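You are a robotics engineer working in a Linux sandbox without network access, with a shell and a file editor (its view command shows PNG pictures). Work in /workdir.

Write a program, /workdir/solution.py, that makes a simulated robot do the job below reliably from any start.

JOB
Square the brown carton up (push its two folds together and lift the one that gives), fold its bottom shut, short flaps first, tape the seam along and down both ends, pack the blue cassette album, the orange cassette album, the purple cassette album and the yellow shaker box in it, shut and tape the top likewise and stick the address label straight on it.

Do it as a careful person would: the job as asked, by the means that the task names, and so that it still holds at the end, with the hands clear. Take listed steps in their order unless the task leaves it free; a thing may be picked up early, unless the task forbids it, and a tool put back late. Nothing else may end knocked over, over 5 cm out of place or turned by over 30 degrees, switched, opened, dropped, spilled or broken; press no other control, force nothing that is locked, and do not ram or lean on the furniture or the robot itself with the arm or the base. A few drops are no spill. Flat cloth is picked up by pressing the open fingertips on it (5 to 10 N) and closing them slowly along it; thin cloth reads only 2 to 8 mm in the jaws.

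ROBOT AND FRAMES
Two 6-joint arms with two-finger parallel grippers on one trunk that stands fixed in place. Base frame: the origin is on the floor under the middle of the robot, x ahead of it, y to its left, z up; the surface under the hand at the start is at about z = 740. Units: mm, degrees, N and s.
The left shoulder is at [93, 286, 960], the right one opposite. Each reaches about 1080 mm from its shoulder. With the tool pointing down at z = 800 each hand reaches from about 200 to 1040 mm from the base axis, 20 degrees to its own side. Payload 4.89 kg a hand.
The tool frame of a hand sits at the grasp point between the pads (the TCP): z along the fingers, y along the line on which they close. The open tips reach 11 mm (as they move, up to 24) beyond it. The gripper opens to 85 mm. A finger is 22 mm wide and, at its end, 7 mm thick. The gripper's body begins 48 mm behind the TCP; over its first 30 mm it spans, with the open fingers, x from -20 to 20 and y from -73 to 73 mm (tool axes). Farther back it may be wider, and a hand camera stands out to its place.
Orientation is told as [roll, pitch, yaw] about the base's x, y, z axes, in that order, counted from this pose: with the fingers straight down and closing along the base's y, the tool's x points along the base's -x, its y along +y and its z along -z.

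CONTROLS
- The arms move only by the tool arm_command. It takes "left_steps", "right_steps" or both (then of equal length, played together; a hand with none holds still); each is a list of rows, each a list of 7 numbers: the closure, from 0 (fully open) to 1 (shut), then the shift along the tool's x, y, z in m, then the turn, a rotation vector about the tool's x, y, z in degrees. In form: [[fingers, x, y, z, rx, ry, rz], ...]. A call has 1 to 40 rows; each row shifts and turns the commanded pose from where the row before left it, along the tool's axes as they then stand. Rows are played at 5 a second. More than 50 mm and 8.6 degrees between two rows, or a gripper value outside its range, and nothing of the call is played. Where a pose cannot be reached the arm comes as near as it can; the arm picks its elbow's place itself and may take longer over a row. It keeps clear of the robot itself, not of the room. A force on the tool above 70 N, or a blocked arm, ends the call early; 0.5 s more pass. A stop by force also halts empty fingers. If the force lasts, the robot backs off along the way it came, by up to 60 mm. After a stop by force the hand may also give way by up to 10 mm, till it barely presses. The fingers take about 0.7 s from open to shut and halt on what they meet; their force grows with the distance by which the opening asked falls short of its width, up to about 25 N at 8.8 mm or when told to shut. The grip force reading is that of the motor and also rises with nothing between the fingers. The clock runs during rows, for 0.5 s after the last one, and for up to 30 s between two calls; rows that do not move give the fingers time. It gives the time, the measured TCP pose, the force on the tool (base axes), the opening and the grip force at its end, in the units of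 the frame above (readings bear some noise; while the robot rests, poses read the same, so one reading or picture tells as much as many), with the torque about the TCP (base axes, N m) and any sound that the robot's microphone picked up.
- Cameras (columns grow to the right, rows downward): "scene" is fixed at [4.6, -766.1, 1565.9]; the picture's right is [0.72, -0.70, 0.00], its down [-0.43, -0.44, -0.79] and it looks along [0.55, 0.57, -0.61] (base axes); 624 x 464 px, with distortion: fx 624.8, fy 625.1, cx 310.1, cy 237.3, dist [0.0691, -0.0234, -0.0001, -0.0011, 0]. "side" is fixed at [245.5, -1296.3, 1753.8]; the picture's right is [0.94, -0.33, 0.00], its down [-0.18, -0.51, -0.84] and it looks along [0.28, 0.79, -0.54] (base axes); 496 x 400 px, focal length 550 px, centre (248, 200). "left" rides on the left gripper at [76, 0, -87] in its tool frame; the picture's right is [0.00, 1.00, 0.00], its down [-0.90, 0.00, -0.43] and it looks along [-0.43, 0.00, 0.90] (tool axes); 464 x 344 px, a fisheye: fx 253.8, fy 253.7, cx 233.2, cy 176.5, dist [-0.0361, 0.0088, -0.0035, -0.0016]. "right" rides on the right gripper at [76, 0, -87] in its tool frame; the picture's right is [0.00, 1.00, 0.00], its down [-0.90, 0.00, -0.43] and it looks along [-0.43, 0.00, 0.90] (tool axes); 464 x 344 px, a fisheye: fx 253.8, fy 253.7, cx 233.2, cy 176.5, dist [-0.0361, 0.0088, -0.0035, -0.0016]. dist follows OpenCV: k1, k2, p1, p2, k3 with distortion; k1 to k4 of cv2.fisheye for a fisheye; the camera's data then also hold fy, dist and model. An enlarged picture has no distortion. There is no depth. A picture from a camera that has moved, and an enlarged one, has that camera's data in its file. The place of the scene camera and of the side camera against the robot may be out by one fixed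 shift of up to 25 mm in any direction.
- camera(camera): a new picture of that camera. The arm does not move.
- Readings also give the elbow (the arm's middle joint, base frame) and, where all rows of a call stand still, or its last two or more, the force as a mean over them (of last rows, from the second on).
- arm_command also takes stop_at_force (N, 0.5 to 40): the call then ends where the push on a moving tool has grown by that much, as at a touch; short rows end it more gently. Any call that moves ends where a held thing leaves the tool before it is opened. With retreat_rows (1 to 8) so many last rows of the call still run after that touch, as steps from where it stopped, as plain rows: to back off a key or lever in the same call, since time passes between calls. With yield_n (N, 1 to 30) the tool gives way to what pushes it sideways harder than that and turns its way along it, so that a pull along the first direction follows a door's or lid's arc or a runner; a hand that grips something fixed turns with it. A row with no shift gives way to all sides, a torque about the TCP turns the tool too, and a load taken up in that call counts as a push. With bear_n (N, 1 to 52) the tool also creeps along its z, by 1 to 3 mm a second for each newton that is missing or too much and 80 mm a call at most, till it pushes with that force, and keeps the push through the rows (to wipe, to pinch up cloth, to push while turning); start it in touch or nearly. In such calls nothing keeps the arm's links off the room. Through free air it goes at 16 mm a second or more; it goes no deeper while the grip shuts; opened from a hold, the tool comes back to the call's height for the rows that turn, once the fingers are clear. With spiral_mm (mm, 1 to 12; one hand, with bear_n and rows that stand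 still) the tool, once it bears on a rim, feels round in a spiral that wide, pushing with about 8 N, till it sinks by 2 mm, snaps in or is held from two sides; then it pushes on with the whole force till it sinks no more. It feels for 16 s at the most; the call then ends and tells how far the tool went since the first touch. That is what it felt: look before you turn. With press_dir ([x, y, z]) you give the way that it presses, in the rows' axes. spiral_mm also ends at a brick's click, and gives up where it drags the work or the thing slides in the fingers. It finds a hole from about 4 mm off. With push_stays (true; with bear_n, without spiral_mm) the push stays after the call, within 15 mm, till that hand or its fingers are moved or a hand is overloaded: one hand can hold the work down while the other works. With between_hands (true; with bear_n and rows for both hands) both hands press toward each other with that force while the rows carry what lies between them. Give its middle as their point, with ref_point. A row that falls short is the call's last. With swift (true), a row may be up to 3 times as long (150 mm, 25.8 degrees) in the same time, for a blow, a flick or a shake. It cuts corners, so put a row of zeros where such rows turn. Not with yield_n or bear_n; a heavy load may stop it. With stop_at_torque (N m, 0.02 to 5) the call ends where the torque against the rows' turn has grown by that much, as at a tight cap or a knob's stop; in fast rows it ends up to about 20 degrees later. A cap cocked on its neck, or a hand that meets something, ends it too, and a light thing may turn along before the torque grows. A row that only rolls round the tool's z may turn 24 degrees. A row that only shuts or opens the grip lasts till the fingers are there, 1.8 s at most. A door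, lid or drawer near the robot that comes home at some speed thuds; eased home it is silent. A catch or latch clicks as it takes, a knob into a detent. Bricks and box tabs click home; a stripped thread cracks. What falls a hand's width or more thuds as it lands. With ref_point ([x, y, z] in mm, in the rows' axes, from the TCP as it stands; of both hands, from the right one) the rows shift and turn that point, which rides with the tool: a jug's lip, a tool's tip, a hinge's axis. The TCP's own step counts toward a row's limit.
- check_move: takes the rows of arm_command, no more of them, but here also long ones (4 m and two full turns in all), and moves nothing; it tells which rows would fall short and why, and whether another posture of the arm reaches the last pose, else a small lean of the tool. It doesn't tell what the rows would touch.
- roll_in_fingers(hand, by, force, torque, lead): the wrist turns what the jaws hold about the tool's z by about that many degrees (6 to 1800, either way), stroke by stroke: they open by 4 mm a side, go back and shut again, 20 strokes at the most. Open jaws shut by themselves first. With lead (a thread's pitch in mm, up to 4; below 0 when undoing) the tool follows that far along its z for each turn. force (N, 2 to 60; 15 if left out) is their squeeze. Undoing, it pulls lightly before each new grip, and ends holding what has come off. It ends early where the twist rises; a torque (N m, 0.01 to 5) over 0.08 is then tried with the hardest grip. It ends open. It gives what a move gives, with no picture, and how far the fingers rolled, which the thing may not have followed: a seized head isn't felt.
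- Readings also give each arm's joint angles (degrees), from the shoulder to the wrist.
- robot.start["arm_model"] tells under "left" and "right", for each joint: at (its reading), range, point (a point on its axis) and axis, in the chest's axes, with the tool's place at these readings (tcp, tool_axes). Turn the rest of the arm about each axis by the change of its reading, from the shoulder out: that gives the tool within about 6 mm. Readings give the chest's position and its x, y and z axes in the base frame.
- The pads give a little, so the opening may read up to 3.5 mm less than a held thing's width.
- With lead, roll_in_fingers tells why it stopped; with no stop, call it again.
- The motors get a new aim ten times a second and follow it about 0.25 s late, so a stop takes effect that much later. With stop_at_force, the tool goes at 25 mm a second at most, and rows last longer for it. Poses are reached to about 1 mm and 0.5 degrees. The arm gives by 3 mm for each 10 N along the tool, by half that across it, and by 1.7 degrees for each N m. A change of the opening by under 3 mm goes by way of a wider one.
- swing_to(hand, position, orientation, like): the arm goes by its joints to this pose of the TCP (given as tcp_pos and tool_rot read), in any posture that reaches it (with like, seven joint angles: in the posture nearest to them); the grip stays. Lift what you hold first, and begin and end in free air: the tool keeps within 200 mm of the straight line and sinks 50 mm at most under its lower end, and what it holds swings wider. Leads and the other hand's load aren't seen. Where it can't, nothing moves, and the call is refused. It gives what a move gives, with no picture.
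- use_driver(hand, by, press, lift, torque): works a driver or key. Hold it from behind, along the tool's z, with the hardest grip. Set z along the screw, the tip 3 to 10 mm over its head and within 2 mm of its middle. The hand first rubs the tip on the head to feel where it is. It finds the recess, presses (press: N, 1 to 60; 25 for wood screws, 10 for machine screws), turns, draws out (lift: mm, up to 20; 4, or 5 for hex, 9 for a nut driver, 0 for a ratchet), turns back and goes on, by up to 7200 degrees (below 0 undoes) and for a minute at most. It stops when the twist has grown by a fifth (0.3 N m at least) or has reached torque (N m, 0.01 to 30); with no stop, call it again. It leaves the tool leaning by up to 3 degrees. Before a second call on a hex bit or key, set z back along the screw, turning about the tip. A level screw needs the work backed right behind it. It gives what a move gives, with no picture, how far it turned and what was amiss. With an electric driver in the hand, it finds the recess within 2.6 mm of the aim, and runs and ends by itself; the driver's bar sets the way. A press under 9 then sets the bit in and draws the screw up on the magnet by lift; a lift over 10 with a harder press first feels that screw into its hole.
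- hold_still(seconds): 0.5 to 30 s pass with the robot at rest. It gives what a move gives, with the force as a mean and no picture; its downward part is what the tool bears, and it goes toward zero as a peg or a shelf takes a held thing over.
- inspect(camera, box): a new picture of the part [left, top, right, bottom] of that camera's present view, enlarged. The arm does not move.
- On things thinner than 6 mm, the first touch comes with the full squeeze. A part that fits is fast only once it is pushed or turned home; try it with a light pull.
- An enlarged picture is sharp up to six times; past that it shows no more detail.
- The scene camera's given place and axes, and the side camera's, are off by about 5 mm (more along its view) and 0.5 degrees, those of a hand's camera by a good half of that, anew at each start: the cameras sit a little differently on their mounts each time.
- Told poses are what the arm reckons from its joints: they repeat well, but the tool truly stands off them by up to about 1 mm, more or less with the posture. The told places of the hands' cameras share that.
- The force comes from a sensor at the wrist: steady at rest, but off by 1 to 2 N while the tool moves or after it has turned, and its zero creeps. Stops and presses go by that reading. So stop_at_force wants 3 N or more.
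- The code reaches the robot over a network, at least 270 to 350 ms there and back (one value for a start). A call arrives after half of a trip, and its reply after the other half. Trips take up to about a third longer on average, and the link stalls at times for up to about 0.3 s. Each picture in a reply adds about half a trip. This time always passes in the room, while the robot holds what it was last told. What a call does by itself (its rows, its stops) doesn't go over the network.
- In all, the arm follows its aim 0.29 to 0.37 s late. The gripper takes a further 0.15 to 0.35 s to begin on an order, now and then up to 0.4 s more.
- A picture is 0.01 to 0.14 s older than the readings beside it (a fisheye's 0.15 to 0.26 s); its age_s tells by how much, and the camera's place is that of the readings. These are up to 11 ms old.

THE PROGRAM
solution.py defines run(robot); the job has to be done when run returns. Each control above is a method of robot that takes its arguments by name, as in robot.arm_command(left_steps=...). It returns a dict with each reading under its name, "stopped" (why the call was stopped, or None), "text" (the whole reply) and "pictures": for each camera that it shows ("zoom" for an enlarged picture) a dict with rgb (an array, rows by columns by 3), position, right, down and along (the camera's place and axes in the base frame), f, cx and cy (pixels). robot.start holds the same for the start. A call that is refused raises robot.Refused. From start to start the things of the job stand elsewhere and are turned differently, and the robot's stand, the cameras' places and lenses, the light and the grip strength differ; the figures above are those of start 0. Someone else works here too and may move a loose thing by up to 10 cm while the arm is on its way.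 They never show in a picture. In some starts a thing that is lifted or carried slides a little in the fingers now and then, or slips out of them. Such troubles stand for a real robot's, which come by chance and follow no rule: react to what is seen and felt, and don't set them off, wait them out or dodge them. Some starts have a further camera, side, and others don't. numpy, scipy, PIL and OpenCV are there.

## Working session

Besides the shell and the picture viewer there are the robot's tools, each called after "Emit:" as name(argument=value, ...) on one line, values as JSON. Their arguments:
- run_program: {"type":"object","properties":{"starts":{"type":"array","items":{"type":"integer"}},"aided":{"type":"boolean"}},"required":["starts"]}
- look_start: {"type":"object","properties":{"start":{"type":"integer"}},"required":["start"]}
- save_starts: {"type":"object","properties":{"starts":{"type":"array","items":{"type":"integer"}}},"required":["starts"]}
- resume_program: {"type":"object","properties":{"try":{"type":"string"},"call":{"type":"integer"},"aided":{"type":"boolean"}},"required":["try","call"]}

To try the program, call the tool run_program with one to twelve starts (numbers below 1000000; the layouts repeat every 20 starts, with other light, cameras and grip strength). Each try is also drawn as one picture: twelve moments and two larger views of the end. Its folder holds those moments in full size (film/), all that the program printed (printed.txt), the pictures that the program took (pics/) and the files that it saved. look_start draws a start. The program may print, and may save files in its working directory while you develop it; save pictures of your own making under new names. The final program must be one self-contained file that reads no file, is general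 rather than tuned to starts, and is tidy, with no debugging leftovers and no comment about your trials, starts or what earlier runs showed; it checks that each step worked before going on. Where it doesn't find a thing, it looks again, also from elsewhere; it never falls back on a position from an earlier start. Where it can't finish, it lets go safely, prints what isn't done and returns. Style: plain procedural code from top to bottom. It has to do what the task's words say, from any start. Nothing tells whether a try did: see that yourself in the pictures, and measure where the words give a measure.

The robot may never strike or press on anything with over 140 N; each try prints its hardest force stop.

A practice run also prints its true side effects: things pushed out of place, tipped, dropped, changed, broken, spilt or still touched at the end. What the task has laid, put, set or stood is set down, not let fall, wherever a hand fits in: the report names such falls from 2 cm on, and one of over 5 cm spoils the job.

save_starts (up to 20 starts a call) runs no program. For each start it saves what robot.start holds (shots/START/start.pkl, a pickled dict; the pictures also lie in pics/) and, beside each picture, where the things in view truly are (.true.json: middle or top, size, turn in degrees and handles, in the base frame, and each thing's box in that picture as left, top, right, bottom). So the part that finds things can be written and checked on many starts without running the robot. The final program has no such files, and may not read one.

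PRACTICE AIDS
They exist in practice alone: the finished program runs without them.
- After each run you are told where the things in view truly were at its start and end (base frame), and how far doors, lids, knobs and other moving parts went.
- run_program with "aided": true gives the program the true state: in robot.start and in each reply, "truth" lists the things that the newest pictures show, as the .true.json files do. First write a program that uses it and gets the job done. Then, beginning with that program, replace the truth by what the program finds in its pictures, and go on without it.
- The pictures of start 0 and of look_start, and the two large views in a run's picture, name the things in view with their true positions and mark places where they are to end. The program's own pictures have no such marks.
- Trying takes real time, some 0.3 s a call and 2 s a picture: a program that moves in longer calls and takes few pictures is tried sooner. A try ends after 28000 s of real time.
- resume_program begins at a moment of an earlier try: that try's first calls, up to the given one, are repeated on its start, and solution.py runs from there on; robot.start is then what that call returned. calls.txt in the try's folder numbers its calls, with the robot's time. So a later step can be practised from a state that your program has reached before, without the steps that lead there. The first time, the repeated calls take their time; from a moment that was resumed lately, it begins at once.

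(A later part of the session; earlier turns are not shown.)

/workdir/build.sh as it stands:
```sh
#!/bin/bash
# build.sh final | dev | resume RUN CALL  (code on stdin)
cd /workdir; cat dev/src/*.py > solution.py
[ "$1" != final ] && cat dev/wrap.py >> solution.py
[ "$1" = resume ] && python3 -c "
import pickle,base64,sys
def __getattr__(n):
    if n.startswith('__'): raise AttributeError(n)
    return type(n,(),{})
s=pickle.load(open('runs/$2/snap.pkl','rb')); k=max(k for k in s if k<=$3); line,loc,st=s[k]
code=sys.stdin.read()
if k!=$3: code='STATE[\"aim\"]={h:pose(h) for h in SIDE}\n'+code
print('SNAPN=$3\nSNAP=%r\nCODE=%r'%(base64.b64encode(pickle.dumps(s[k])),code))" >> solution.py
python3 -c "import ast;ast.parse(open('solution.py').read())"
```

```bash
cd /workdir; cat dev/src/6_tape.py dev/src/7_pack.py dev/src/8_label.py
```

```text
# ---------------------------------------------------------------- taping

ROLLER = vec(235.4, -35.6, 0)  # in the gun's axes
ROLLER_RADIUS = 13.0
TAPE_PRESS = 7.0


def gun_grasp(tilt, along, up, twist=0):
    """The tool's position and axes in the gun's axes."""
    return vec(along, 0, up), rot(Y, -tilt) @ rot(Z, 180 + twist) @ DOWN


def see_grasp():
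    """How the gun sits in the right hand, from the outline of its red hub."""
    take_bearings("right")
    pic = picture("right")
    hue, saturation, value = cv2.split(cv2.cvtColor(pic["smooth"], cv2.COLOR_RGB2HSV))
    red = np.uint8((abs(wrap(hue - 2)) < 16) & (saturation > 0.2) & (value > 0.06))
    red[180:] = 0
    red = cv2.morphologyEx(red, cv2.MORPH_OPEN, np.ones((5, 5), np.uint8))
    contours, _ = cv2.findContours(red, cv2.RETR_EXTERNAL, cv2.CHAIN_APPROX_NONE)
    rim = max(contours, key=cv2.contourArea, default=None)
    require(rim is not None and cv2.contourArea(rim) > 4000, "the tape gun is not seen in the hand")
    lens = np.array([[pic["f"], 0, pic["cx"]], [0, pic["fy"], pic["cy"]], [0, 0, 1]])
    rays = cv2.fisheye.undistortPoints(np.float64(rim[rim[:, 0].min(1) > 3]), lens, np.float64(pic["dist"]))[:, 0]
    (place, axes), (p, R) = camera_pose(pic), pose("right")
    eye, rays = R.T @ (place - p), np.column_stack([rays, np.ones(len(rays))]) @ axes.T @ R
    usual, limits = vec(32, 49, 2, 0), ((-3, 5, -11, -7), (67, 85, 42, 7))

    def misfit(guess):
        point, turn = gun_grasp(*guess)
        start, lines = point + turn @ eye - HUB, rays @ turn.T
        radii = np.linalg.norm(start - lines * start[2] / lines[:, 2:], axis=1)
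        return np.r_[radii - HUB_RADIUS, 0.2 * (guess - usual)]

    found = usual
    for scale in (20, 1):
        found = least_squares(misfit, found, bounds=limits, loss="cauchy", f_scale=scale).x
    require(np.median(abs(misfit(found))) < 1.5, "the tape gun sits askew in the hand")
    return gun_grasp(*found)


def at_gun(gun, grasp):
    """The hand's pose at the lying gun. It leans less near the robot and turns less at the wrist's limit."""
    p = at_height(gun[0], TRAY + 29) + rot(Z, yaw_of(gun[1])) @ grasp[0]
    for turn in (0, 2, 4, 6, 8, 10, -2, -4, -6, -8):
        R = rot(Z, yaw_of(gun[1]) + turn) @ gun_grasp(np.interp(p[0], [390, 470], [10, 30]), 0, 0)[1]
        if tilt_and_yaw("right", p, R)[2] > 0:
            break
    return p, R


def grasp_gun(guess):
    """Finds the gun and shuts the right hand on its handle. Gives the place at which it lies."""
    for again in range(4):
        before, guess = again and guess, find("right", "tape gun", guess, 300, yaw_of(guess[1]) - 90)
        p, R = at_gun(guess, gun_grasp(30, 50, 2))
        travel(right=over("right", (p + Z * 50, R, closure(55)), BENCH + 230))
        if is_still_there("right", "tape gun", guess, before) and not move(right=(p, R), mm=5, stop_at_force=8):
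            if take(22, "right"):
                return guess
            let_go(55, "right")
        move(right=(p + Z * 150, R))
    raise RuntimeError("the tape gun could not be gripped")


def lift_gun():
    move(right=shifted(aim("right"), Z * 60), mm=10)
    move(right=shifted(aim("right"), Z * 220), mm=25)


def put_gun_back(home):
    p, R = at_gun(home, gun_grasp(34, 48, 2))
    travel(right=[(p + Z * 290, R), (p + Z * 60, R)], mm=30, deg=7)
    p, R = at_gun(home, see_grasp())
    move(right=(p - Z * 8, R), mm=5, stop_at_force=9)
    let_go(55, "right")
    move(right=(p + Z * 200, R))


def roller_at(carton, grasp, along, up, pitch, push=(0, 0)):
    """The hand's pose with the roller at a point by the seam and the handle raised by a pitch.

    A push (N, along the seam and up) moves the pose on by as much as arm and grip will give.
    """
    middle, t = carton
    axes = np.column_stack([-t * cos(pitch) - Z * sin(pitch), Z * cos(pitch) - t * sin(pitch), across(t)])
    stiff = unit(axes @ at_height(grasp[0] - ROLLER, 0))
    push = t * push[0] + Z * push[1]
    give = 2.85 * push - 2.45 * stiff * (stiff @ push)
    return middle + t * along + Z * up + give + axes @ (grasp[0] - ROLLER), axes @ grasp[1]


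def stroke(carton, grasp, normal, pitch, points):
    """Rolls tape onto a face through points (along, up), pressing by feel. Gives how far out the face was felt."""
    out = carton[1] * normal[0] + Z * normal[1]

    def pressing(point, newtons, lift):
        return shifted(roller_at(carton, grasp, *point, pitch, -vec(*normal) * newtons), out * lift)

    softness = (pressing(points[0], 0, 0)[0] - pressing(points[0], 1, 0)[0]) @ out
    move(right=[pressing(points[0], 0, 6)] * 2, mm=8, deg=4)
    zero, offset = force("right"), 0
    for point in points:
        for _ in range(5):
            move(right=pressing(point, TAPE_PRESS, offset), mm=7)
            felt = (force("right") - zero) @ out
            offset += np.clip(0.8 * (felt - TAPE_PRESS) * softness, -5, 8)
            if felt > TAPE_PRESS - 1.5:
                break
    return offset


def steady(carton):
    """Puts the left hand on the carton's edge, out of the gun's way, unless it is there already."""
    middle, t = carton
    w = across(t)
    edge = on_flap(middle - w * 78.8 - Z * CARD / 2, -w, lean(-w, 45), OPEN_TIPS)
    if apart(aim("left"), edge(90, 24)) > 10:
        travel(left=[shifted(aim("left"), Z * 30 + t * 20), shifted(edge(90, 24, 60), t * 80 - w * 60), edge(90, 24, 25)])
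        hold_down(edge(90, 24), 20)


def tape_seam(carton):
    """Lays one strip up the far end, along the seam and down the near end, and cuts it.

    Does not begin, and gives False, if the handle has slid to the very tips of the fingers.
    """
    end, top = LENGTH / 2 + CARD + ROLLER_RADIUS, ROLLER_RADIUS

    def carry(*stations, mm=8):
        move(right=[roller_at(carton, grasp, *station) for station in stations], mm=mm, deg=4)

    travel(right=roller_at(carton, gun_grasp(34, 48, 2), -150, 70, 88), mm=30, deg=7)
    grasp = see_grasp()
    if grasp[0][2] > 12:
        return False
    carry((-end - 20, -46, 88), mm=20)
    out = stroke(carton, grasp, (-1, 0), 88, [(-end, -46), (-end, -11)]) + 4
    carry((-end - out, -11, 88), (-end - out, 7, 84), (-end + 8, top + 5, 78))
    grasp = see_grasp()
    out = stroke(carton, grasp, (0, 1), 75, [(-109, top), (-90, top), (-52, top)]) + 4
    steady(carton)  # the tape and the roller now hold the flaps
    carry((-52, top + out, 75))
    grasp = see_grasp()
    out = stroke(carton, grasp, (0, 1), 52, [(-52, top), (-10, top), (60, top), (110, top)]) + 4
    carry((110, top + out, 52), (end - 8, top + 5, 44), (end + 5, 7, 38))
    grasp = see_grasp()
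    wall = end + stroke(carton, grasp, (1, 0), 38, [(end, -13), (end, -30), (end, -47)])

    # Raising the handle brings the blade onto the tape.
    STATE["heard"] = ""
    for pitch in range(44, 60, 3):
        carry((wall, -47, pitch, (-3, 0)))
        if "snap" in STATE["heard"]:
            break
    carry((end + 35, -47, pitch), (end + 35, 50, 66), mm=20)
    travel(left=aside("left"))
    return True


def tape_contrast(pic, spot, along, w):
    """By how much the tint at a spot of the seam differs from that of the card on either side."""
    offsets = np.arange(-40, 41)
    rgb, _ = sample(pic, np.log(pic["smooth"] + 0.01), spot + np.arange(-4, 5)[:, None, None] * along + offsets[:, None] * w)
    tint = rgb[..., ::2] - rgb[..., 1:2]
    seam, *sides = (np.median(tint[:, part], axis=(0, 1)) for part in (abs(offsets) < 17, offsets > 30, offsets < -30))
    return min(np.linalg.norm(seam - side) for side in sides)


def is_taped(end, carton):
    """Looks whether the tape runs all along the seam and down both ends."""
    middle, t = carton
    views = {}
    for hand, side in SIDE.items():
        slant = (across(t) - t) * 0.45 * side
        views[hand] = over(hand, viewpoint(hand, middle + t * side * 100, 230, yaw_of(t) - 90 * side, slant), middle[2] + 100)
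    pics = look(**views)
    middle, t = locate(pics, "shut " + end, carton, 30, 10) or carton
    contrasts = []
    for pic, out in zip(pics, (t, -t)):
        contrasts += [tape_contrast(pic, middle + out * along, t, across(t)) for along in (10, 50, 90, 106)]
        contrasts += [tape_contrast(pic, middle + out * 119 - Z * depth, Z, across(t)) for depth in (16, 30)]
    return min(contrasts) > 0.045


def tape(end, carton, places):
    """Fetches the gun, tapes the shut face that the left hand holds down, and puts the gun back."""
    gun, home, laid = places["tape gun"], None, False
    for _ in range(5):
        gun = grasp_gun(gun)
        home = places["tape gun"] = home or gun
        try:
            lift_gun()
            laid = laid or tape_seam(carton)
            put_gun_back(home)
        except Slipped:
            gun = aim("right")[0], gun[1]
            continue
        gun = home
        if laid:
            laid = is_taped(end, carton)
            travel(right=aside("right"))
            carton = find_carton("left", "shut " + end, carton)
            if laid:
                return carton
            hold_seam(carton)
    raise RuntimeError("the tape does not cover the seam")


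# ---------------------------------------------------------------- turning over and packing

PACKING = {"blue album": -87, "orange album": 87, "purple album": 27, "yellow shaker": -34}  # places along the carton
SQUEEZE = 6.0  # the full grip would dent the items


def turn_over(carton, goal):
    """Squeezes the long walls between the fingertips of both hands and turns the carton upright."""
    start, end = at_height(carton[0], BENCH + FLAP + WALL / 2), at_height(goal[0], BENCH + 50)
    high = at_height((start + end) / 2, BENCH + 250)

    def hands(middle, t, pitch, roll, gap):
        turn, ways = rot(across(t), -roll), {}
        edge = 11 * np.clip(pitch / 3, -1, 1)
        for hand, side in SIDE.items():
            out = -across(t) * side
            R = frame(-out * cos(pitch) - Z * sin(pitch), x=out * sin(pitch) - Z * cos(pitch))
            touch = out * (WIDTH / 2 + CARD + gap) + Z * (edge - 25)
            ways[hand] = (middle + turn @ (touch - R @ vec(-edge, 0, 11)), turn @ R, 0)
        return ways

    def on_the_way(stage):
        first, last = start + Z * 30, end + Z * 30
        path = np.array([first, 0.4 * first + 0.6 * high, high, high, high, 0.4 * last + 0.6 * high, last])
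        *middle, pitch, roll = (np.interp(stage, range(7), values) for values in
                                (*path.T, (55, 30, 12, 0, -12, -30, -50), (0, 12, 45, 90, 135, 168, 180)))
        return hands(vec(*middle), unit(carton[1] + (goal[1] - carton[1]) * stage / 6), pitch, roll, gap)

    travel(**{hand: over(hand, way, BENCH + 260) for hand, way in hands(start, carton[1], 55, 0, 25).items()})
    move(**hands(start, carton[1], 55, 0, 12), mm=4)
    zero = force("right") - force("left")
    for gap in (-3, -4, -5.5, -7):
        move(**hands(start, carton[1], 55, 0, gap), mm=8)
        squeeze = (force("right") - force("left") - zero) @ across(carton[1]) / 2
        if squeeze > 7:
            break
    require(squeeze > 5, "the carton is not between the hands")
    move(**on_the_way(0), mm=10)
    move(**both([on_the_way(stage) for stage in np.linspace(0, 6, 37)[1:]]), mm=30, deg=8.4)
    move(**both([hands(end, goal[1], -50, 180, opened) for opened in (gap, gap, 25)]), mm=6)
    move(**{hand: shifted(way, Z * 200) for hand, way in hands(end, goal[1], -50, 180, 60).items()})


def item_grasp(name):
    """The tool's position and axes from the middle of an item's foot, with x along it."""
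    top = Z * ITEMS[name][2]
    if "album" in name:
        R = frame(lean(-X, 25)[:, 2], x=X)
        return top + vec(20, 0, -24) - R[:, 2] * 22.5, R
    return top - Z * 5, lean(X, 0)


def inward_lean(carton, point):
    """The turn by which a hand in the open carton leans away from the flap at the nearer end."""
    along = (point - carton[0]) @ carton[1] * within(point, carton, LENGTH, WIDTH)
    return rot(across(carton[1]), np.interp(along, [-87, -40, 40, 87], [15, 0, 0, -15]))


def easiest(grasps):
    """The left hand's grasp that keeps the arm on its own side. Far out it leans a little, to reach."""
    options = []
    for p, R in grasps:
        for slant in range(-12, 13, 3):
            leaned = rot(across(R[:, 1]), slant) @ R
            reach = wrist("left", p, leaned)
            cost = np.linalg.norm(reach + R[:, 0] * 40 - vec(560, 400, 0)) + 10 * abs(slant)
            cost += 10 * max(0, np.linalg.norm(reach) - REACH - 10) + 1000 * (tilt_and_yaw("left", p, leaned)[2] < 5)
            options.append((cost, (p, leaned)))
    return min(options, key=lambda option: option[0])[1]


def find_item(name, guess):
    """Finds an item, upright or else fallen. Gives its name as it lies, and its place."""
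    for lying in (name, name + FALLEN):
        with suppress(Missing):
            return lying, find("left", lying, guess, 320 - ITEMS[lying][2], height=BENCH + 250)
    raise Missing(f"the {name} was not found")


def roll_upright(name):
    """The right hand takes a flat album by its end, rolls it upright and gives it back to the left."""
    middle, axes = vec(600, 60, CLEAR), rot(Z, -90)

    def from_above(lying):
        point, R = item_grasp(lying)
        return middle + axes @ point - Z * ITEMS[lying][2] / 2, axes @ R

    def by_the_end(roll, back=0):
        return middle + rot(Y, roll) @ vec(0, -57 - back, -8), rot(Y, roll) @ frame(Y, x=Z)

    travel(left=over("left", from_above(name + FALLEN), CLEAR), right=by_the_end(90, 120), mm=35)
    move(right=by_the_end(90) + (closure(65),), mm=10)
    require(take(ALBUM[1], "right", squeeze=SQUEEZE - 1), f"the {name} could not be handed over")
    let_go(85, "left")
    move(left=shifted(aim("left"), Z * 80))
    move(right=by_the_end(0))
    move(left=from_above(name) + (closure(65),), mm=10)
    require(take(ALBUM[1], "left", squeeze=SQUEEZE), f"the {name} could not be handed back")
    let_go(65, "right")
    travel(right=[by_the_end(0, 120), aside("right")[-1]])


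def pick_item(name, guess, carton):
    """Finds an item and lifts it with the left hand. Gives its name as it is then held."""
    for again in range(4):
        before, (lying, guess) = again and guess, find_item(name, guess)
        (point, R), width = item_grasp(lying), ITEMS[lying][1]
        turns = [rot(Z, yaw_of(guess[1]) + turn) for turn in range(0, 360, THINGS[lying][3])]
        p, R = easiest([(at_height(guess[0], TRAY) + turn @ point, inward_lean(carton, guess[0]) @ turn @ R) for turn in turns])
        above = at_height(p, BENCH + 210), R, closure(width + 20)
        travel(left=over("left", above, BENCH + 210))
        if (not move(left=(p + Z * 45, R), mm=5, stop_at_force=6) and is_still_there("left", lying, guess, before)
                and not move(left=(p, R), mm=5, stop_at_force=6)):
            if take(width, "left", squeeze=SQUEEZE):
                inward = X * np.clip(850 - p[0], -100, 0)
                move(left=[(p - R[:, 2] * 20, R), (p + Z * 90 + inward / 8, R), (at_height(p + inward, BENCH + 285), R)])
                if "album" in name and lying != name:
                    roll_upright(name)
                    return name
                return lying
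            let_go(width + 20, "left")
        move(left=above)
    raise RuntimeError(f"the {name} could not be gripped")


def place_item(name, carton, along):
    """Lowers the held item onto the carton's floor and lets go. False if it meets something before."""
    (point, R), width = item_grasp(name), ITEMS[name][1]
    t, w = carton[1], across(carton[1])
    foot = at_height(carton[0], TRAY) + t * along
    tilt = inward_lean(carton, foot)
    axes = tilt @ rot(Z, yaw_of(w if "album" in name else t))
    if "album" in name:
        corner = -t * width / 2 * np.sign(along)
        foot = foot + w * 10 + corner - tilt @ corner
    down, up = (foot + axes @ point, axes @ R), tilt @ Z
    travel(left=shifted(down, up * 215), mm=35)
    if not move(left=shifted(down, up * 14), mm=5, stop_at_force=4):
        move(left=shifted(down, -up * 6), mm=2.5, stop_at_force=3)
    on_floor = (pose("left")[0] - down[0]) @ up < 32
    if on_floor:
        let_go(width + 7, "left")
    move(left=[shifted(aim("left"), up * 25), shifted(down, up * 215)], mm=25)
    return on_floor


def is_packed(name, carton, along):
    """Whether the left camera, above the open carton, sees an item's colour at its place or, in glare, its outline."""
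    colour, outline, height, _ = THINGS[name]
    t, w = carton[1], across(carton[1])
    top = at_height(carton[0], height + 2) + t * along + w * 10 * ("album" in name)
    pic = picture("left")
    return (sample(pic, likeness(pic, colour), level_grid(top, 12, 2))[0].mean() > 0.15
            or any(fit([pic], outline, (top + t * a + w * b, w))[1] > 0.77 for a in (0, -8, 8) for b in (0, -10, 10, -20)))


def pack(spot, places):
    """Puts the items in side by side. One that slips or ends up off its place is fetched again."""
    carton = bring_to(spot, "open top", spot)
    for name, along in PACKING.items():
        for _ in range(5):
            try:
                if "left" in STATE["holding"]:  # the carton was not where it had been seen
                    travel(left=(aside("left")[-1][0], None))
                    carton = find_carton("right", "open top", carton)
                    travel(right=aside("right"))
                else:
                    lying = pick_item(name, places[name], carton)
                if not place_item(lying, carton, along):
                    continue
            except Slipped:
                lying = name
            places[name] = aim("left")[0], X
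            carton = bring_to(spot, "open top", carton)
            if is_packed(lying, carton, along):
                break
        else:
            raise RuntimeError(f"the {name} could not be put into the carton")
    return carton


# ---------------------------------------------------------------- the label

THIRD = 38.0  # of the label's length; it bends between its thirds
LABEL_ASIDE = 38.0  # from the seam: the middle of a long flap


def label_axes(direction, slope, skew):
    """Along and normal to the label's raised end, and the axes of the tool that pinches it."""
    tilt = rot(across(direction), slope)
    return tilt @ direction, tilt @ Z, frame(tilt @ rot(Z, skew) @ direction, y=tilt @ Z)


def pick_label(guess, skew):
    """Raises the label's free end with the lower finger, pinches it and draws the label off the feeder."""
    for again in range(4):
        before, guess = again and guess, find("right", "label", guess, 220, turn=60, height=BENCH + 200)
        middle, direction = guess
        along, normal, R = label_axes(direction, 50, skew)
        side = across(direction)

        def at_end(slope, gap=34):
            end = middle - direction * THIRD / 2 - rot(side, slope) @ direction * THIRD
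            return end + along * 12 - side * 14 - R[:, 2] * 24 + normal * gap / 2, R, closure(gap)

        travel(right=over("right", shifted(at_end(0), Z * 40 - direction * 20), BENCH + 220), mm=30)
        approach = [shifted(at_end(-2), -direction * 20), at_end(-2)]
        if is_still_there("right", "label", guess, before) and not move(right=approach, mm=5, stop_at_force=5):
            # The shutting fingers bend it the rest of the way, before it can spring off the feeder.
            move(right=[at_end(12), at_end(25), shifted(at_end(25), -along * 2.5)], mm=3)
            grip(right=1)
            move(right=shifted(aim("right"), -along * 40), mm=4)
        move(right=shifted(aim("right"), Z * 90), mm=10)
        if 0.15 < opening("right") < 2:
            return
    raise RuntimeError("the label could not be gripped")


def stick_label(carton, skew):
    """Lays the label along the carton's top, far end first, and presses each third of it down."""
    t, w = carton[1], across(carton[1])
    middle = carton[0] + w * LABEL_ASIDE
    along, normal, R = label_axes(-t, 60, skew)
    tips = on_flap(middle - Z * CARD / 2, -t, frame(lean(-t - w, 30)[:, 2], x=-t), SHUT_TIPS)

    def holding(far_slope, middle_slope, gap=0):
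        bend = middle - t * 1.5 * THIRD + Z + (rot(-w, far_slope) + rot(-w, middle_slope)) @ t * THIRD
        return bend - along * 26 + w * 14 - R[:, 2] * 24 + normal * gap / 2, R, closure(gap)

    start, above = aim("right")[0], shifted(holding(66, 64), Z * 25)
    travel(right=[(vec(max(start[0], 560), start[1], BENCH + 250), None),
                  (at_height(carton[0] + vec(20, -135, 0), BENCH + 250), R), above], mm=25)
    move(right=[holding(*slopes) for slopes in ((66, 64), (66, 64), (40, 54), (20, 44), (0, 32))], mm=5)
    travel(left=over("left", tips(90, -THIRD, 20), BENCH + 200))
    hold_down(tips(90, -THIRD), 7)
    move(right=[holding(0, 32, gap) for gap in (4, 8, 12, 16, 16, 16)])
    move(right=shifted(aim("right"), -along * 30 - normal * 3), mm=3)
    move(right=shifted(aim("right"), Z * 60 - R[:, 2] * 40 - Y * 50), mm=15)
    for spot in (0, THIRD):
        move(left=tips(90, spot - THIRD, 12), mm=6)
        hold_down(tips(90, spot), 7)
    travel(left=tips(90, THIRD, 100), right=aside("right"))


def put_label_on(carton, guess):
    """Fetches the label, sticks it on and looks whether it sits straight."""
    skew = np.interp(guess[0][0], [405, 430], [74, 70])  # close to the robot the wrist has to stay off the arm
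    travel(left=aside("left"))
    pick_label(guess, skew)
    carton = find_carton("left", "shut top", carton)
    travel(left=aside("left"))
    stick_label(carton, skew)
    carton = find_carton("left", "shut top", carton)
    stuck = find_carton("left", "stuck label", shifted(carton, across(carton[1]) * LABEL_ASIDE))
    require(within(stuck[0], carton, 124, 90) and abs(stuck[1] @ carton[1]) > cos(6), "the label is not straight on the carton")
```

View /workdir/runs/057_start57/film.png

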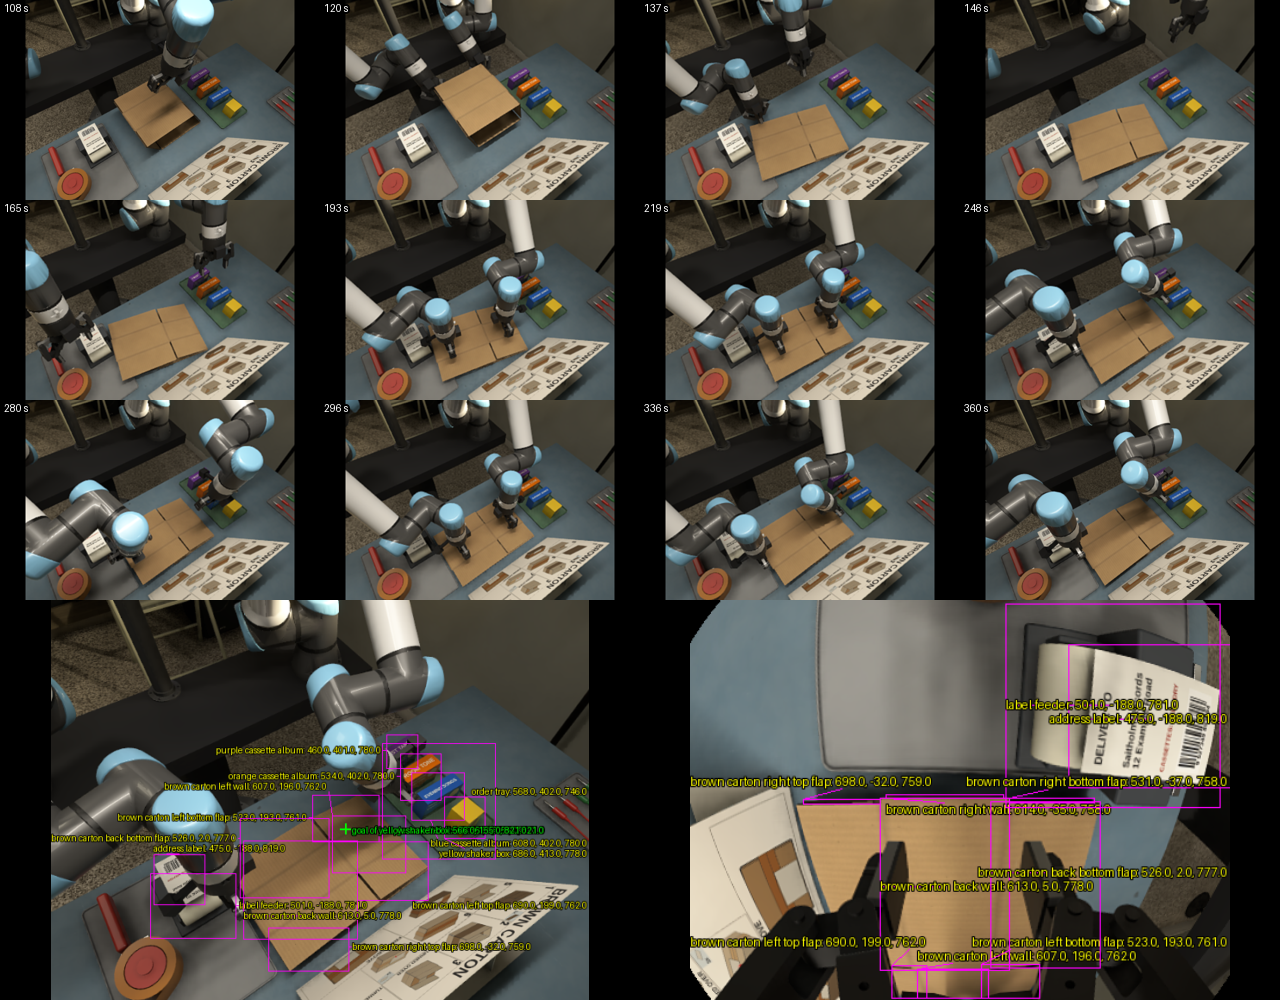

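```bash
cd /workdir; cut -c1-210 runs/057_start57/log.txt | head -70
```

```text
== after call 60 line 14 ['survey:561']
61 149s move2:11<survey:561 l[ 623  259 1158] F[ 1.5  1.  -7.1] o84.8 g0 r[ 623 -260 1158] F[-1.3 -1.9  0.7] o84.8 g0
63 pic left survey:561
64 pic right survey:561
65 154s move2:11<survey:564 l[ 661  390 1016] F[  3.1   1.6 -14.6] o84.8 g0 r[ 661 -294 1016] F[ 2.5 -0.7  1.4] o84.8 g0
67 pic left survey:564
68 pic right survey:564
69 160s move2:11<survey:564 l[696 466 981] F[ 2.   1.6 -9.2] o84.8 g0 r[ 696 -371  981] F[-0.7 -1.6  1.3] o84.8 g0
71 pic left survey:564
72 pic right survey:564
73 165s move2:11<survey:564 l[ 581  322 1012] F[ 2.2  0.8 -4.4] o84.8 g0 r[ 582 -226 1013] F[-1.2 -0.5  0.7] o84.8 g0
75 pic left survey:564
76 pic right survey:564
77 171s move2:11<survey:564 l[ 641  262 1010] F[ 0.1  0.9 -0.3] o84.8 g0 r[ 641 -167 1010] F[-4.7 -2.3  0.9] o84.8 g0
79 pic left survey:564
80 pic right survey:564
   MOUNT {'left': array([-0.9,  2.5, -6.4,  0.1, -0.4, -0. ]), 'right': array([-1.3, -0.5,  5. , -0.1,  0.1, -0.1])}
   LOC blue album ok [607.1 403.1] 88.7 s0.40 q0.96 err [-0.9  1.1] -0.3 
   LOC orange album ok [532.8 402.6] -89.2 s0.61 q1.00 err [-1.2  0.6] -0.2 
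   LOC purple album ok [458.7 401.6] -87.5 s0.37 q0.96 err [-1.3  0.6] -0.5 
   LOC yellow shaker ok [685.3 414.1] 4.3 s0.70 q0.99 err [-0.7  1.1] -0.7 
   LOC flat carton ok [600.8  46. ] -103.3 s0.55 q0.54 err [-0.9 -0. ] -0.3 
   LOC label ok [ 472.8 -188.5] 0.1 s0.53 q0.97 err [-1.2 -0.5] 0.1 
   LOC tape gun ok [ 459.2 -344.5] 0.0 s0.50 q0.89 err [ 0.2 -1.5] 0.0 
== after call 80 line 15 ['stand_up:760']
81 182s move2:11<find_flat:631 l[ 576  247 1070] F[ 1.8  0.8 -7.2] o84.8 g0 r[ 583  -93 1070] F[-1.3 -2.1  0.6] o84.8 g0
83 pic left find_flat:631<square_up:700
84 pic right find_flat:631<square_up:700
   LOC flat carton ok [600.1  45.9] -103.6 s0.61 q0.58 err [-1.6 -0.1] -0.6 
   ROOMY_PLACE (array([600.1,  78.9, 748. ]), array([-0., -1.,  0.]))
85 193s move2:11<slide_flat:644 l[627 163 785] F[1.1 0.6 3.2] o84.8 g0 r[572 -71 785] F[-4.8 -1.5  1.6] o84.8 g0
86 195s move2:11<slide_flat:645 l[629 162 773] F[0.5 0.2 3. ] o84.8 g0 r[572 -70 774] F[-4.9 -2.2  2.6] o85.2 g0
87 197s move2:11<slide_flat:647 l[629 162 763] F[0.2 1.5 8.8] o85.2 g1 r[572 -71 770] F[-8.8 -4.  26. ] o85.7 g2
88 198s move2:11<press:280 l[629 162 762] F[0.1 1.6 9.2] o85.2 g2 r[573 -70 770] F[-8.  -3.6 25.6] o85.7 g2
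89 199s move2:11<press:280 l[629 162 762] F[-0.6  1.9 11.3] o85.7 g1 r[573 -70 770] F[-7.5 -3.5 25.5] o85.7 g2
90 202s move2:11<slide_flat:649 l[605 198 761] F[ 3.2 -1.3  8.1] o85.7 g2 r[596 -41 764] F[-9.1 -5.3 15.1] o86.9 g4
91 203s move2:11<slide_flat:650 l[604 199 776] F[1.4 1.  1.2] o84.8 g0 r[598 -41 776] F[-4.6 -1.3  0.3] o84.8 g0 stopped in row 3 (right hand): the held thing left the tool; the commanded pose is now the measur
92 204s move2:11<move2:11 l[602 198 800] F[0.2 0.6 1.9] o84.8 g0 r[595 -42 800] F[-5.5 -1.8  1.2] o84.8 g0
93 210s move2:11<find_flat:631 l[657 249 936] F[ 1.4  0.9 -7.5] o84.8 g0 r[648 -92 936] F[-1.3 -1.7  0.5] o84.8 g0
95 pic left find_flat:631<square_up:700
96 pic right find_flat:631<square_up:700
   LOC flat carton ok [591.8  75.9] -96.5 s0.62 q0.56 err [-14.1   1.4] -0.5 
   ROOMY_PLACE (array([597.8,  78.9, 748. ]), array([-0., -1.,  0.]))
97 219s move2:11<slide_flat:644 l[605 195 785] F[0.4 0.3 2.6] o84.8 g0 r[578 -42 785] F[-4.7 -2.1  1.7] o84.8 g0
98 221s move2:11<slide_flat:645 l[606 195 773] F[0.9 0.1 2.3] o84.8 g0 r[578 -44 773] F[-4.7 -1.4  1.2] o84.8 g0
99 223s move2:11<slide_flat:647 l[606 195 762] F[0.1 0.7 4.6] o85.2 g0 r[579 -44 765] F[-5.7 -2.1 12.4] o85.7 g2
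100 224s move2:11<press:280 l[606 195 761] F[0.2 1.1 8.6] o85.7 g2 r[579 -44 765] F[-5.5 -2.1 12.4] o85.7 g2
101 225s move2:11<press:280 l[606 195 761] F[-0.8  1.7 12. ] o85.7 g2 r[579 -44 765] F[-5.1 -1.9 12.4] o85.7 g2
102 227s move2:11<slide_flat:649 l[600 199 760] F[ 0.7 -1.2  8.7] o85.7 g2 r[596 -41 763] F[-9.2 -1.3  8.4] o86.0 g2
103 229s move2:11<slide_flat:650 l[599 199 800] F[1.  0.2 1.5] o84.8 g0 r[597 -41 800] F[-5.2 -1.6  0.8] o84.8 g0
104 234s move2:11<find_flat:631 l[653 248 936] F[ 1.5  1.4 -7.8] o84.8 g0 r[649 -91 936] F[-1.5 -1.7  0.8] o84.8 g0
106 pic left find_flat:631<square_up:700
107 pic right find_flat:631<square_up:700
   LOC flat carton ok [596.4  79.3] -91.8 s0.61 q0.59 err [-12.9   0.3] 0.2 
   ROOMY_PLACE (array([596.4,  79.3, 748. ]), array([ 0., -1.,  0.]))
108 244s move2:11<open_carton:678 l[604 275 793] F[0.  0.8 0.4] o50.0 g0 r[ 590 -127  787] F[-5.3 -1.1  1.2] o50.0 g0
109 246s move2:11<open_carton:679 l[602 275 777] F[ 0.   0.2 -0.7] o50.0 g0 r[ 591 -127  774] F[-0.4  0.1  2.1] o50.0 g1 stopped in row 6 (right hand): the force on the tool changed by as much as was asked; the
110 248s move2:11<open_carton:686 l[602 275 907] F[ 0.1 -0.2 -0.4] o50.0 g0 r[ 588 -128  904] F[ 0.3  0.1 -0.3] o50.0 g0
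111 253s move2:11<find_flat:631 l[655 249 936] F[ 1.2  0.9 -8.3] o84.8 g0 r[643 -91 936] F[ 3.6 -0.6  0.4] o84.8 g0
113 pic left find_flat:631<square_up:700
114 pic right find_flat:631<square_up:700
   LOC flat carton ok [598.   79.1] -92.3 s0.59 q0.59 err [-11.3   0.1] -0.3 
   ROOMY_PLACE (array([598. ,  79.1, 748. ]), array([-0., -1.,  0.]))
115 263s move2:11<slide_flat:644 l[603 199 785] F[ 0.9 -0.5  1.3] o84.8 g0 r[593 -40 786] F[0.1 0.4 0.8] o84.8 g0
116 265s move2:11<slide_flat:645 l[603 200 773] F[0.4 0.4 0.8] o84.8 g0 r[593 -42 773] F[-0.3 -0.2  0.3] o84.8 g0
117 267s move2:11<slide_flat:647 l[603 200 762] F[0.9 0.8 4.5] o85.2 g1 r[594 -41 763] F[-1.1 -1.5  7.5] o85.7 g1
118 268s move2:11<press:280 l[603 200 761] F[0.6 0.7 6.2] o85.7 g1 r[594 -41 763] F[-2.  -1.8  9.2] o85.7 g2
119 269s move2:11<press:280 l[603 200 760] F[-0.1  0.6  7.9] o85.7 g2 r[594 -41 763] F[-1.9 -1.3  9.5] o85.7 g2
120 270s move2:11<press:280 l[603 200 760] F[-0.4  0.4  8.5] o85.7 g2 r[594 -41 763] F[-2.5 -1.6 10. ] o85.7 g2
121 272s move2:11<press:280 l[603 200 760] F[-0.9  0.6 11. ] o85.7 g2 r[594 -41 763] F[-2.2 -1.6 10.1] o85.7 g2
```

```bash
cd /workdir; cut -c1-190 runs/057_start57/log.txt | tail -n +71 | grep -v "pic \|press\|slide_flat"
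```

```text
124 280s move2:11<find_flat:631 l[653 250 936] F[ 1.8  0.  -8.2] o84.8 g0 r[652 -91 936] F[ 4.  -0.2  0. ] o84.8 g0
   LOC flat carton ok [596.2  78.9] -89.9 s0.58 q0.59 err [-13.8  -0.1] 0.1 
   ROOMY_PLACE (array([596.2,  78.9, 748. ]), array([ 0., -1.,  0.]))
137 306s move2:11<find_flat:631 l[644 249 936] F[ 1.8  0.  -8.2] o84.8 g0 r[656 -91 936] F[ 3.8 -0.4  0.1] o84.8 g0
   LOC flat carton ok [596.4  79.3] -88.1 s0.60 q0.59 err [-14.3  -0.7] -0.1 
   ROOMY_PLACE (array([596.4,  79.3, 748. ]), array([ 0., -1.,  0.]))
141 316s move2:11<open_carton:678 l[590 275 792] F[-0.3  0.1 -0.4] o50.0 g0 r[ 604 -128  787] F[-0.3  0.2  0.3] o50.0 g0
142 318s move2:11<open_carton:679 l[590 274 771] F[ 0.1 -0.1 -0.6] o50.0 g0 r[ 603 -127  769] F[ 0.6 -0.1  0.6] o50.0 g0 stopped in row 7 (right hand): the force on the tool changed by as mu
143 321s move2:11<open_carton:686 l[590 275 901] F[-0.3 -0.1 -0.9] o50.0 g0 r[ 603 -128  899] F[-0.2 -0.5 -0.4] o50.0 g0
144 326s move2:11<find_flat:631 l[645 250 936] F[ 1.9  0.9 -7.7] o84.8 g0 r[655 -90 936] F[ 3.8 -0.6 -0.5] o84.8 g0
   LOC flat carton ok [596.7  79.4] -88.2 s0.59 q0.60 err [-14.   -0.7] -0.2 
   ROOMY_PLACE (array([596.7,  79.4, 748. ]), array([ 0., -1.,  0.]))
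148 336s move2:11<open_carton:678 l[590 275 793] F[ 0.3 -0.2  0.4] o50.0 g0 r[ 604 -128  786] F[ 0.1 -0.4  0. ] o50.0 g0
149 338s move2:11<open_carton:679 l[590 275 770] F[ 0.1  0.4 -0.7] o50.0 g0 r[ 603 -128  769] F[-0.3  0.4  0.8] o50.0 g0 stopped in row 7 (right hand): the force on the tool changed by as mu
150 340s move2:11<open_carton:686 l[591 275 900] F[-0.4  0.6 -0.8] o50.0 g0 r[ 604 -127  898] F[ 0.   0.3 -1.1] o50.0 g0
151 346s move2:11<find_flat:631 l[646 249 936] F[ 1.6  0.1 -7.7] o84.8 g0 r[656 -89 935] F[ 3.9  0.  -0.7] o84.8 g0
   LOC flat carton ok [596.7  79. ] -88.2 s0.58 q0.59 err [-14.  -1.] -0.2 
   ROOMY_PLACE (array([596.7,  79. , 748. ]), array([ 0., -1.,  0.]))
155 355s move2:11<open_carton:678 l[591 274 793] F[-0.1 -0.1 -0.1] o50.0 g0 r[ 603 -128  788] F[-0.1 -0.5  0.1] o50.0 g0
156 358s move2:11<open_carton:679 l[591 274 772] F[-0.1  0.3 -0.7] o50.0 g0 r[ 603 -128  769] F[-0.2  0.2 -0.1] o50.0 g0 stopped in row 7 (right hand): the force on the tool changed by as mu
157 360s move2:11<open_carton:686 l[590 275 902] F[ 0.1  0.  -1. ] o50.0 g0 r[ 603 -128  898] F[-0.4  0.6 -0.9] o50.0 g0
```

```bash
cd /workdir; ./build.sh dev; cp -r dev/src dev/src_058
```

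```text
(no output)
```

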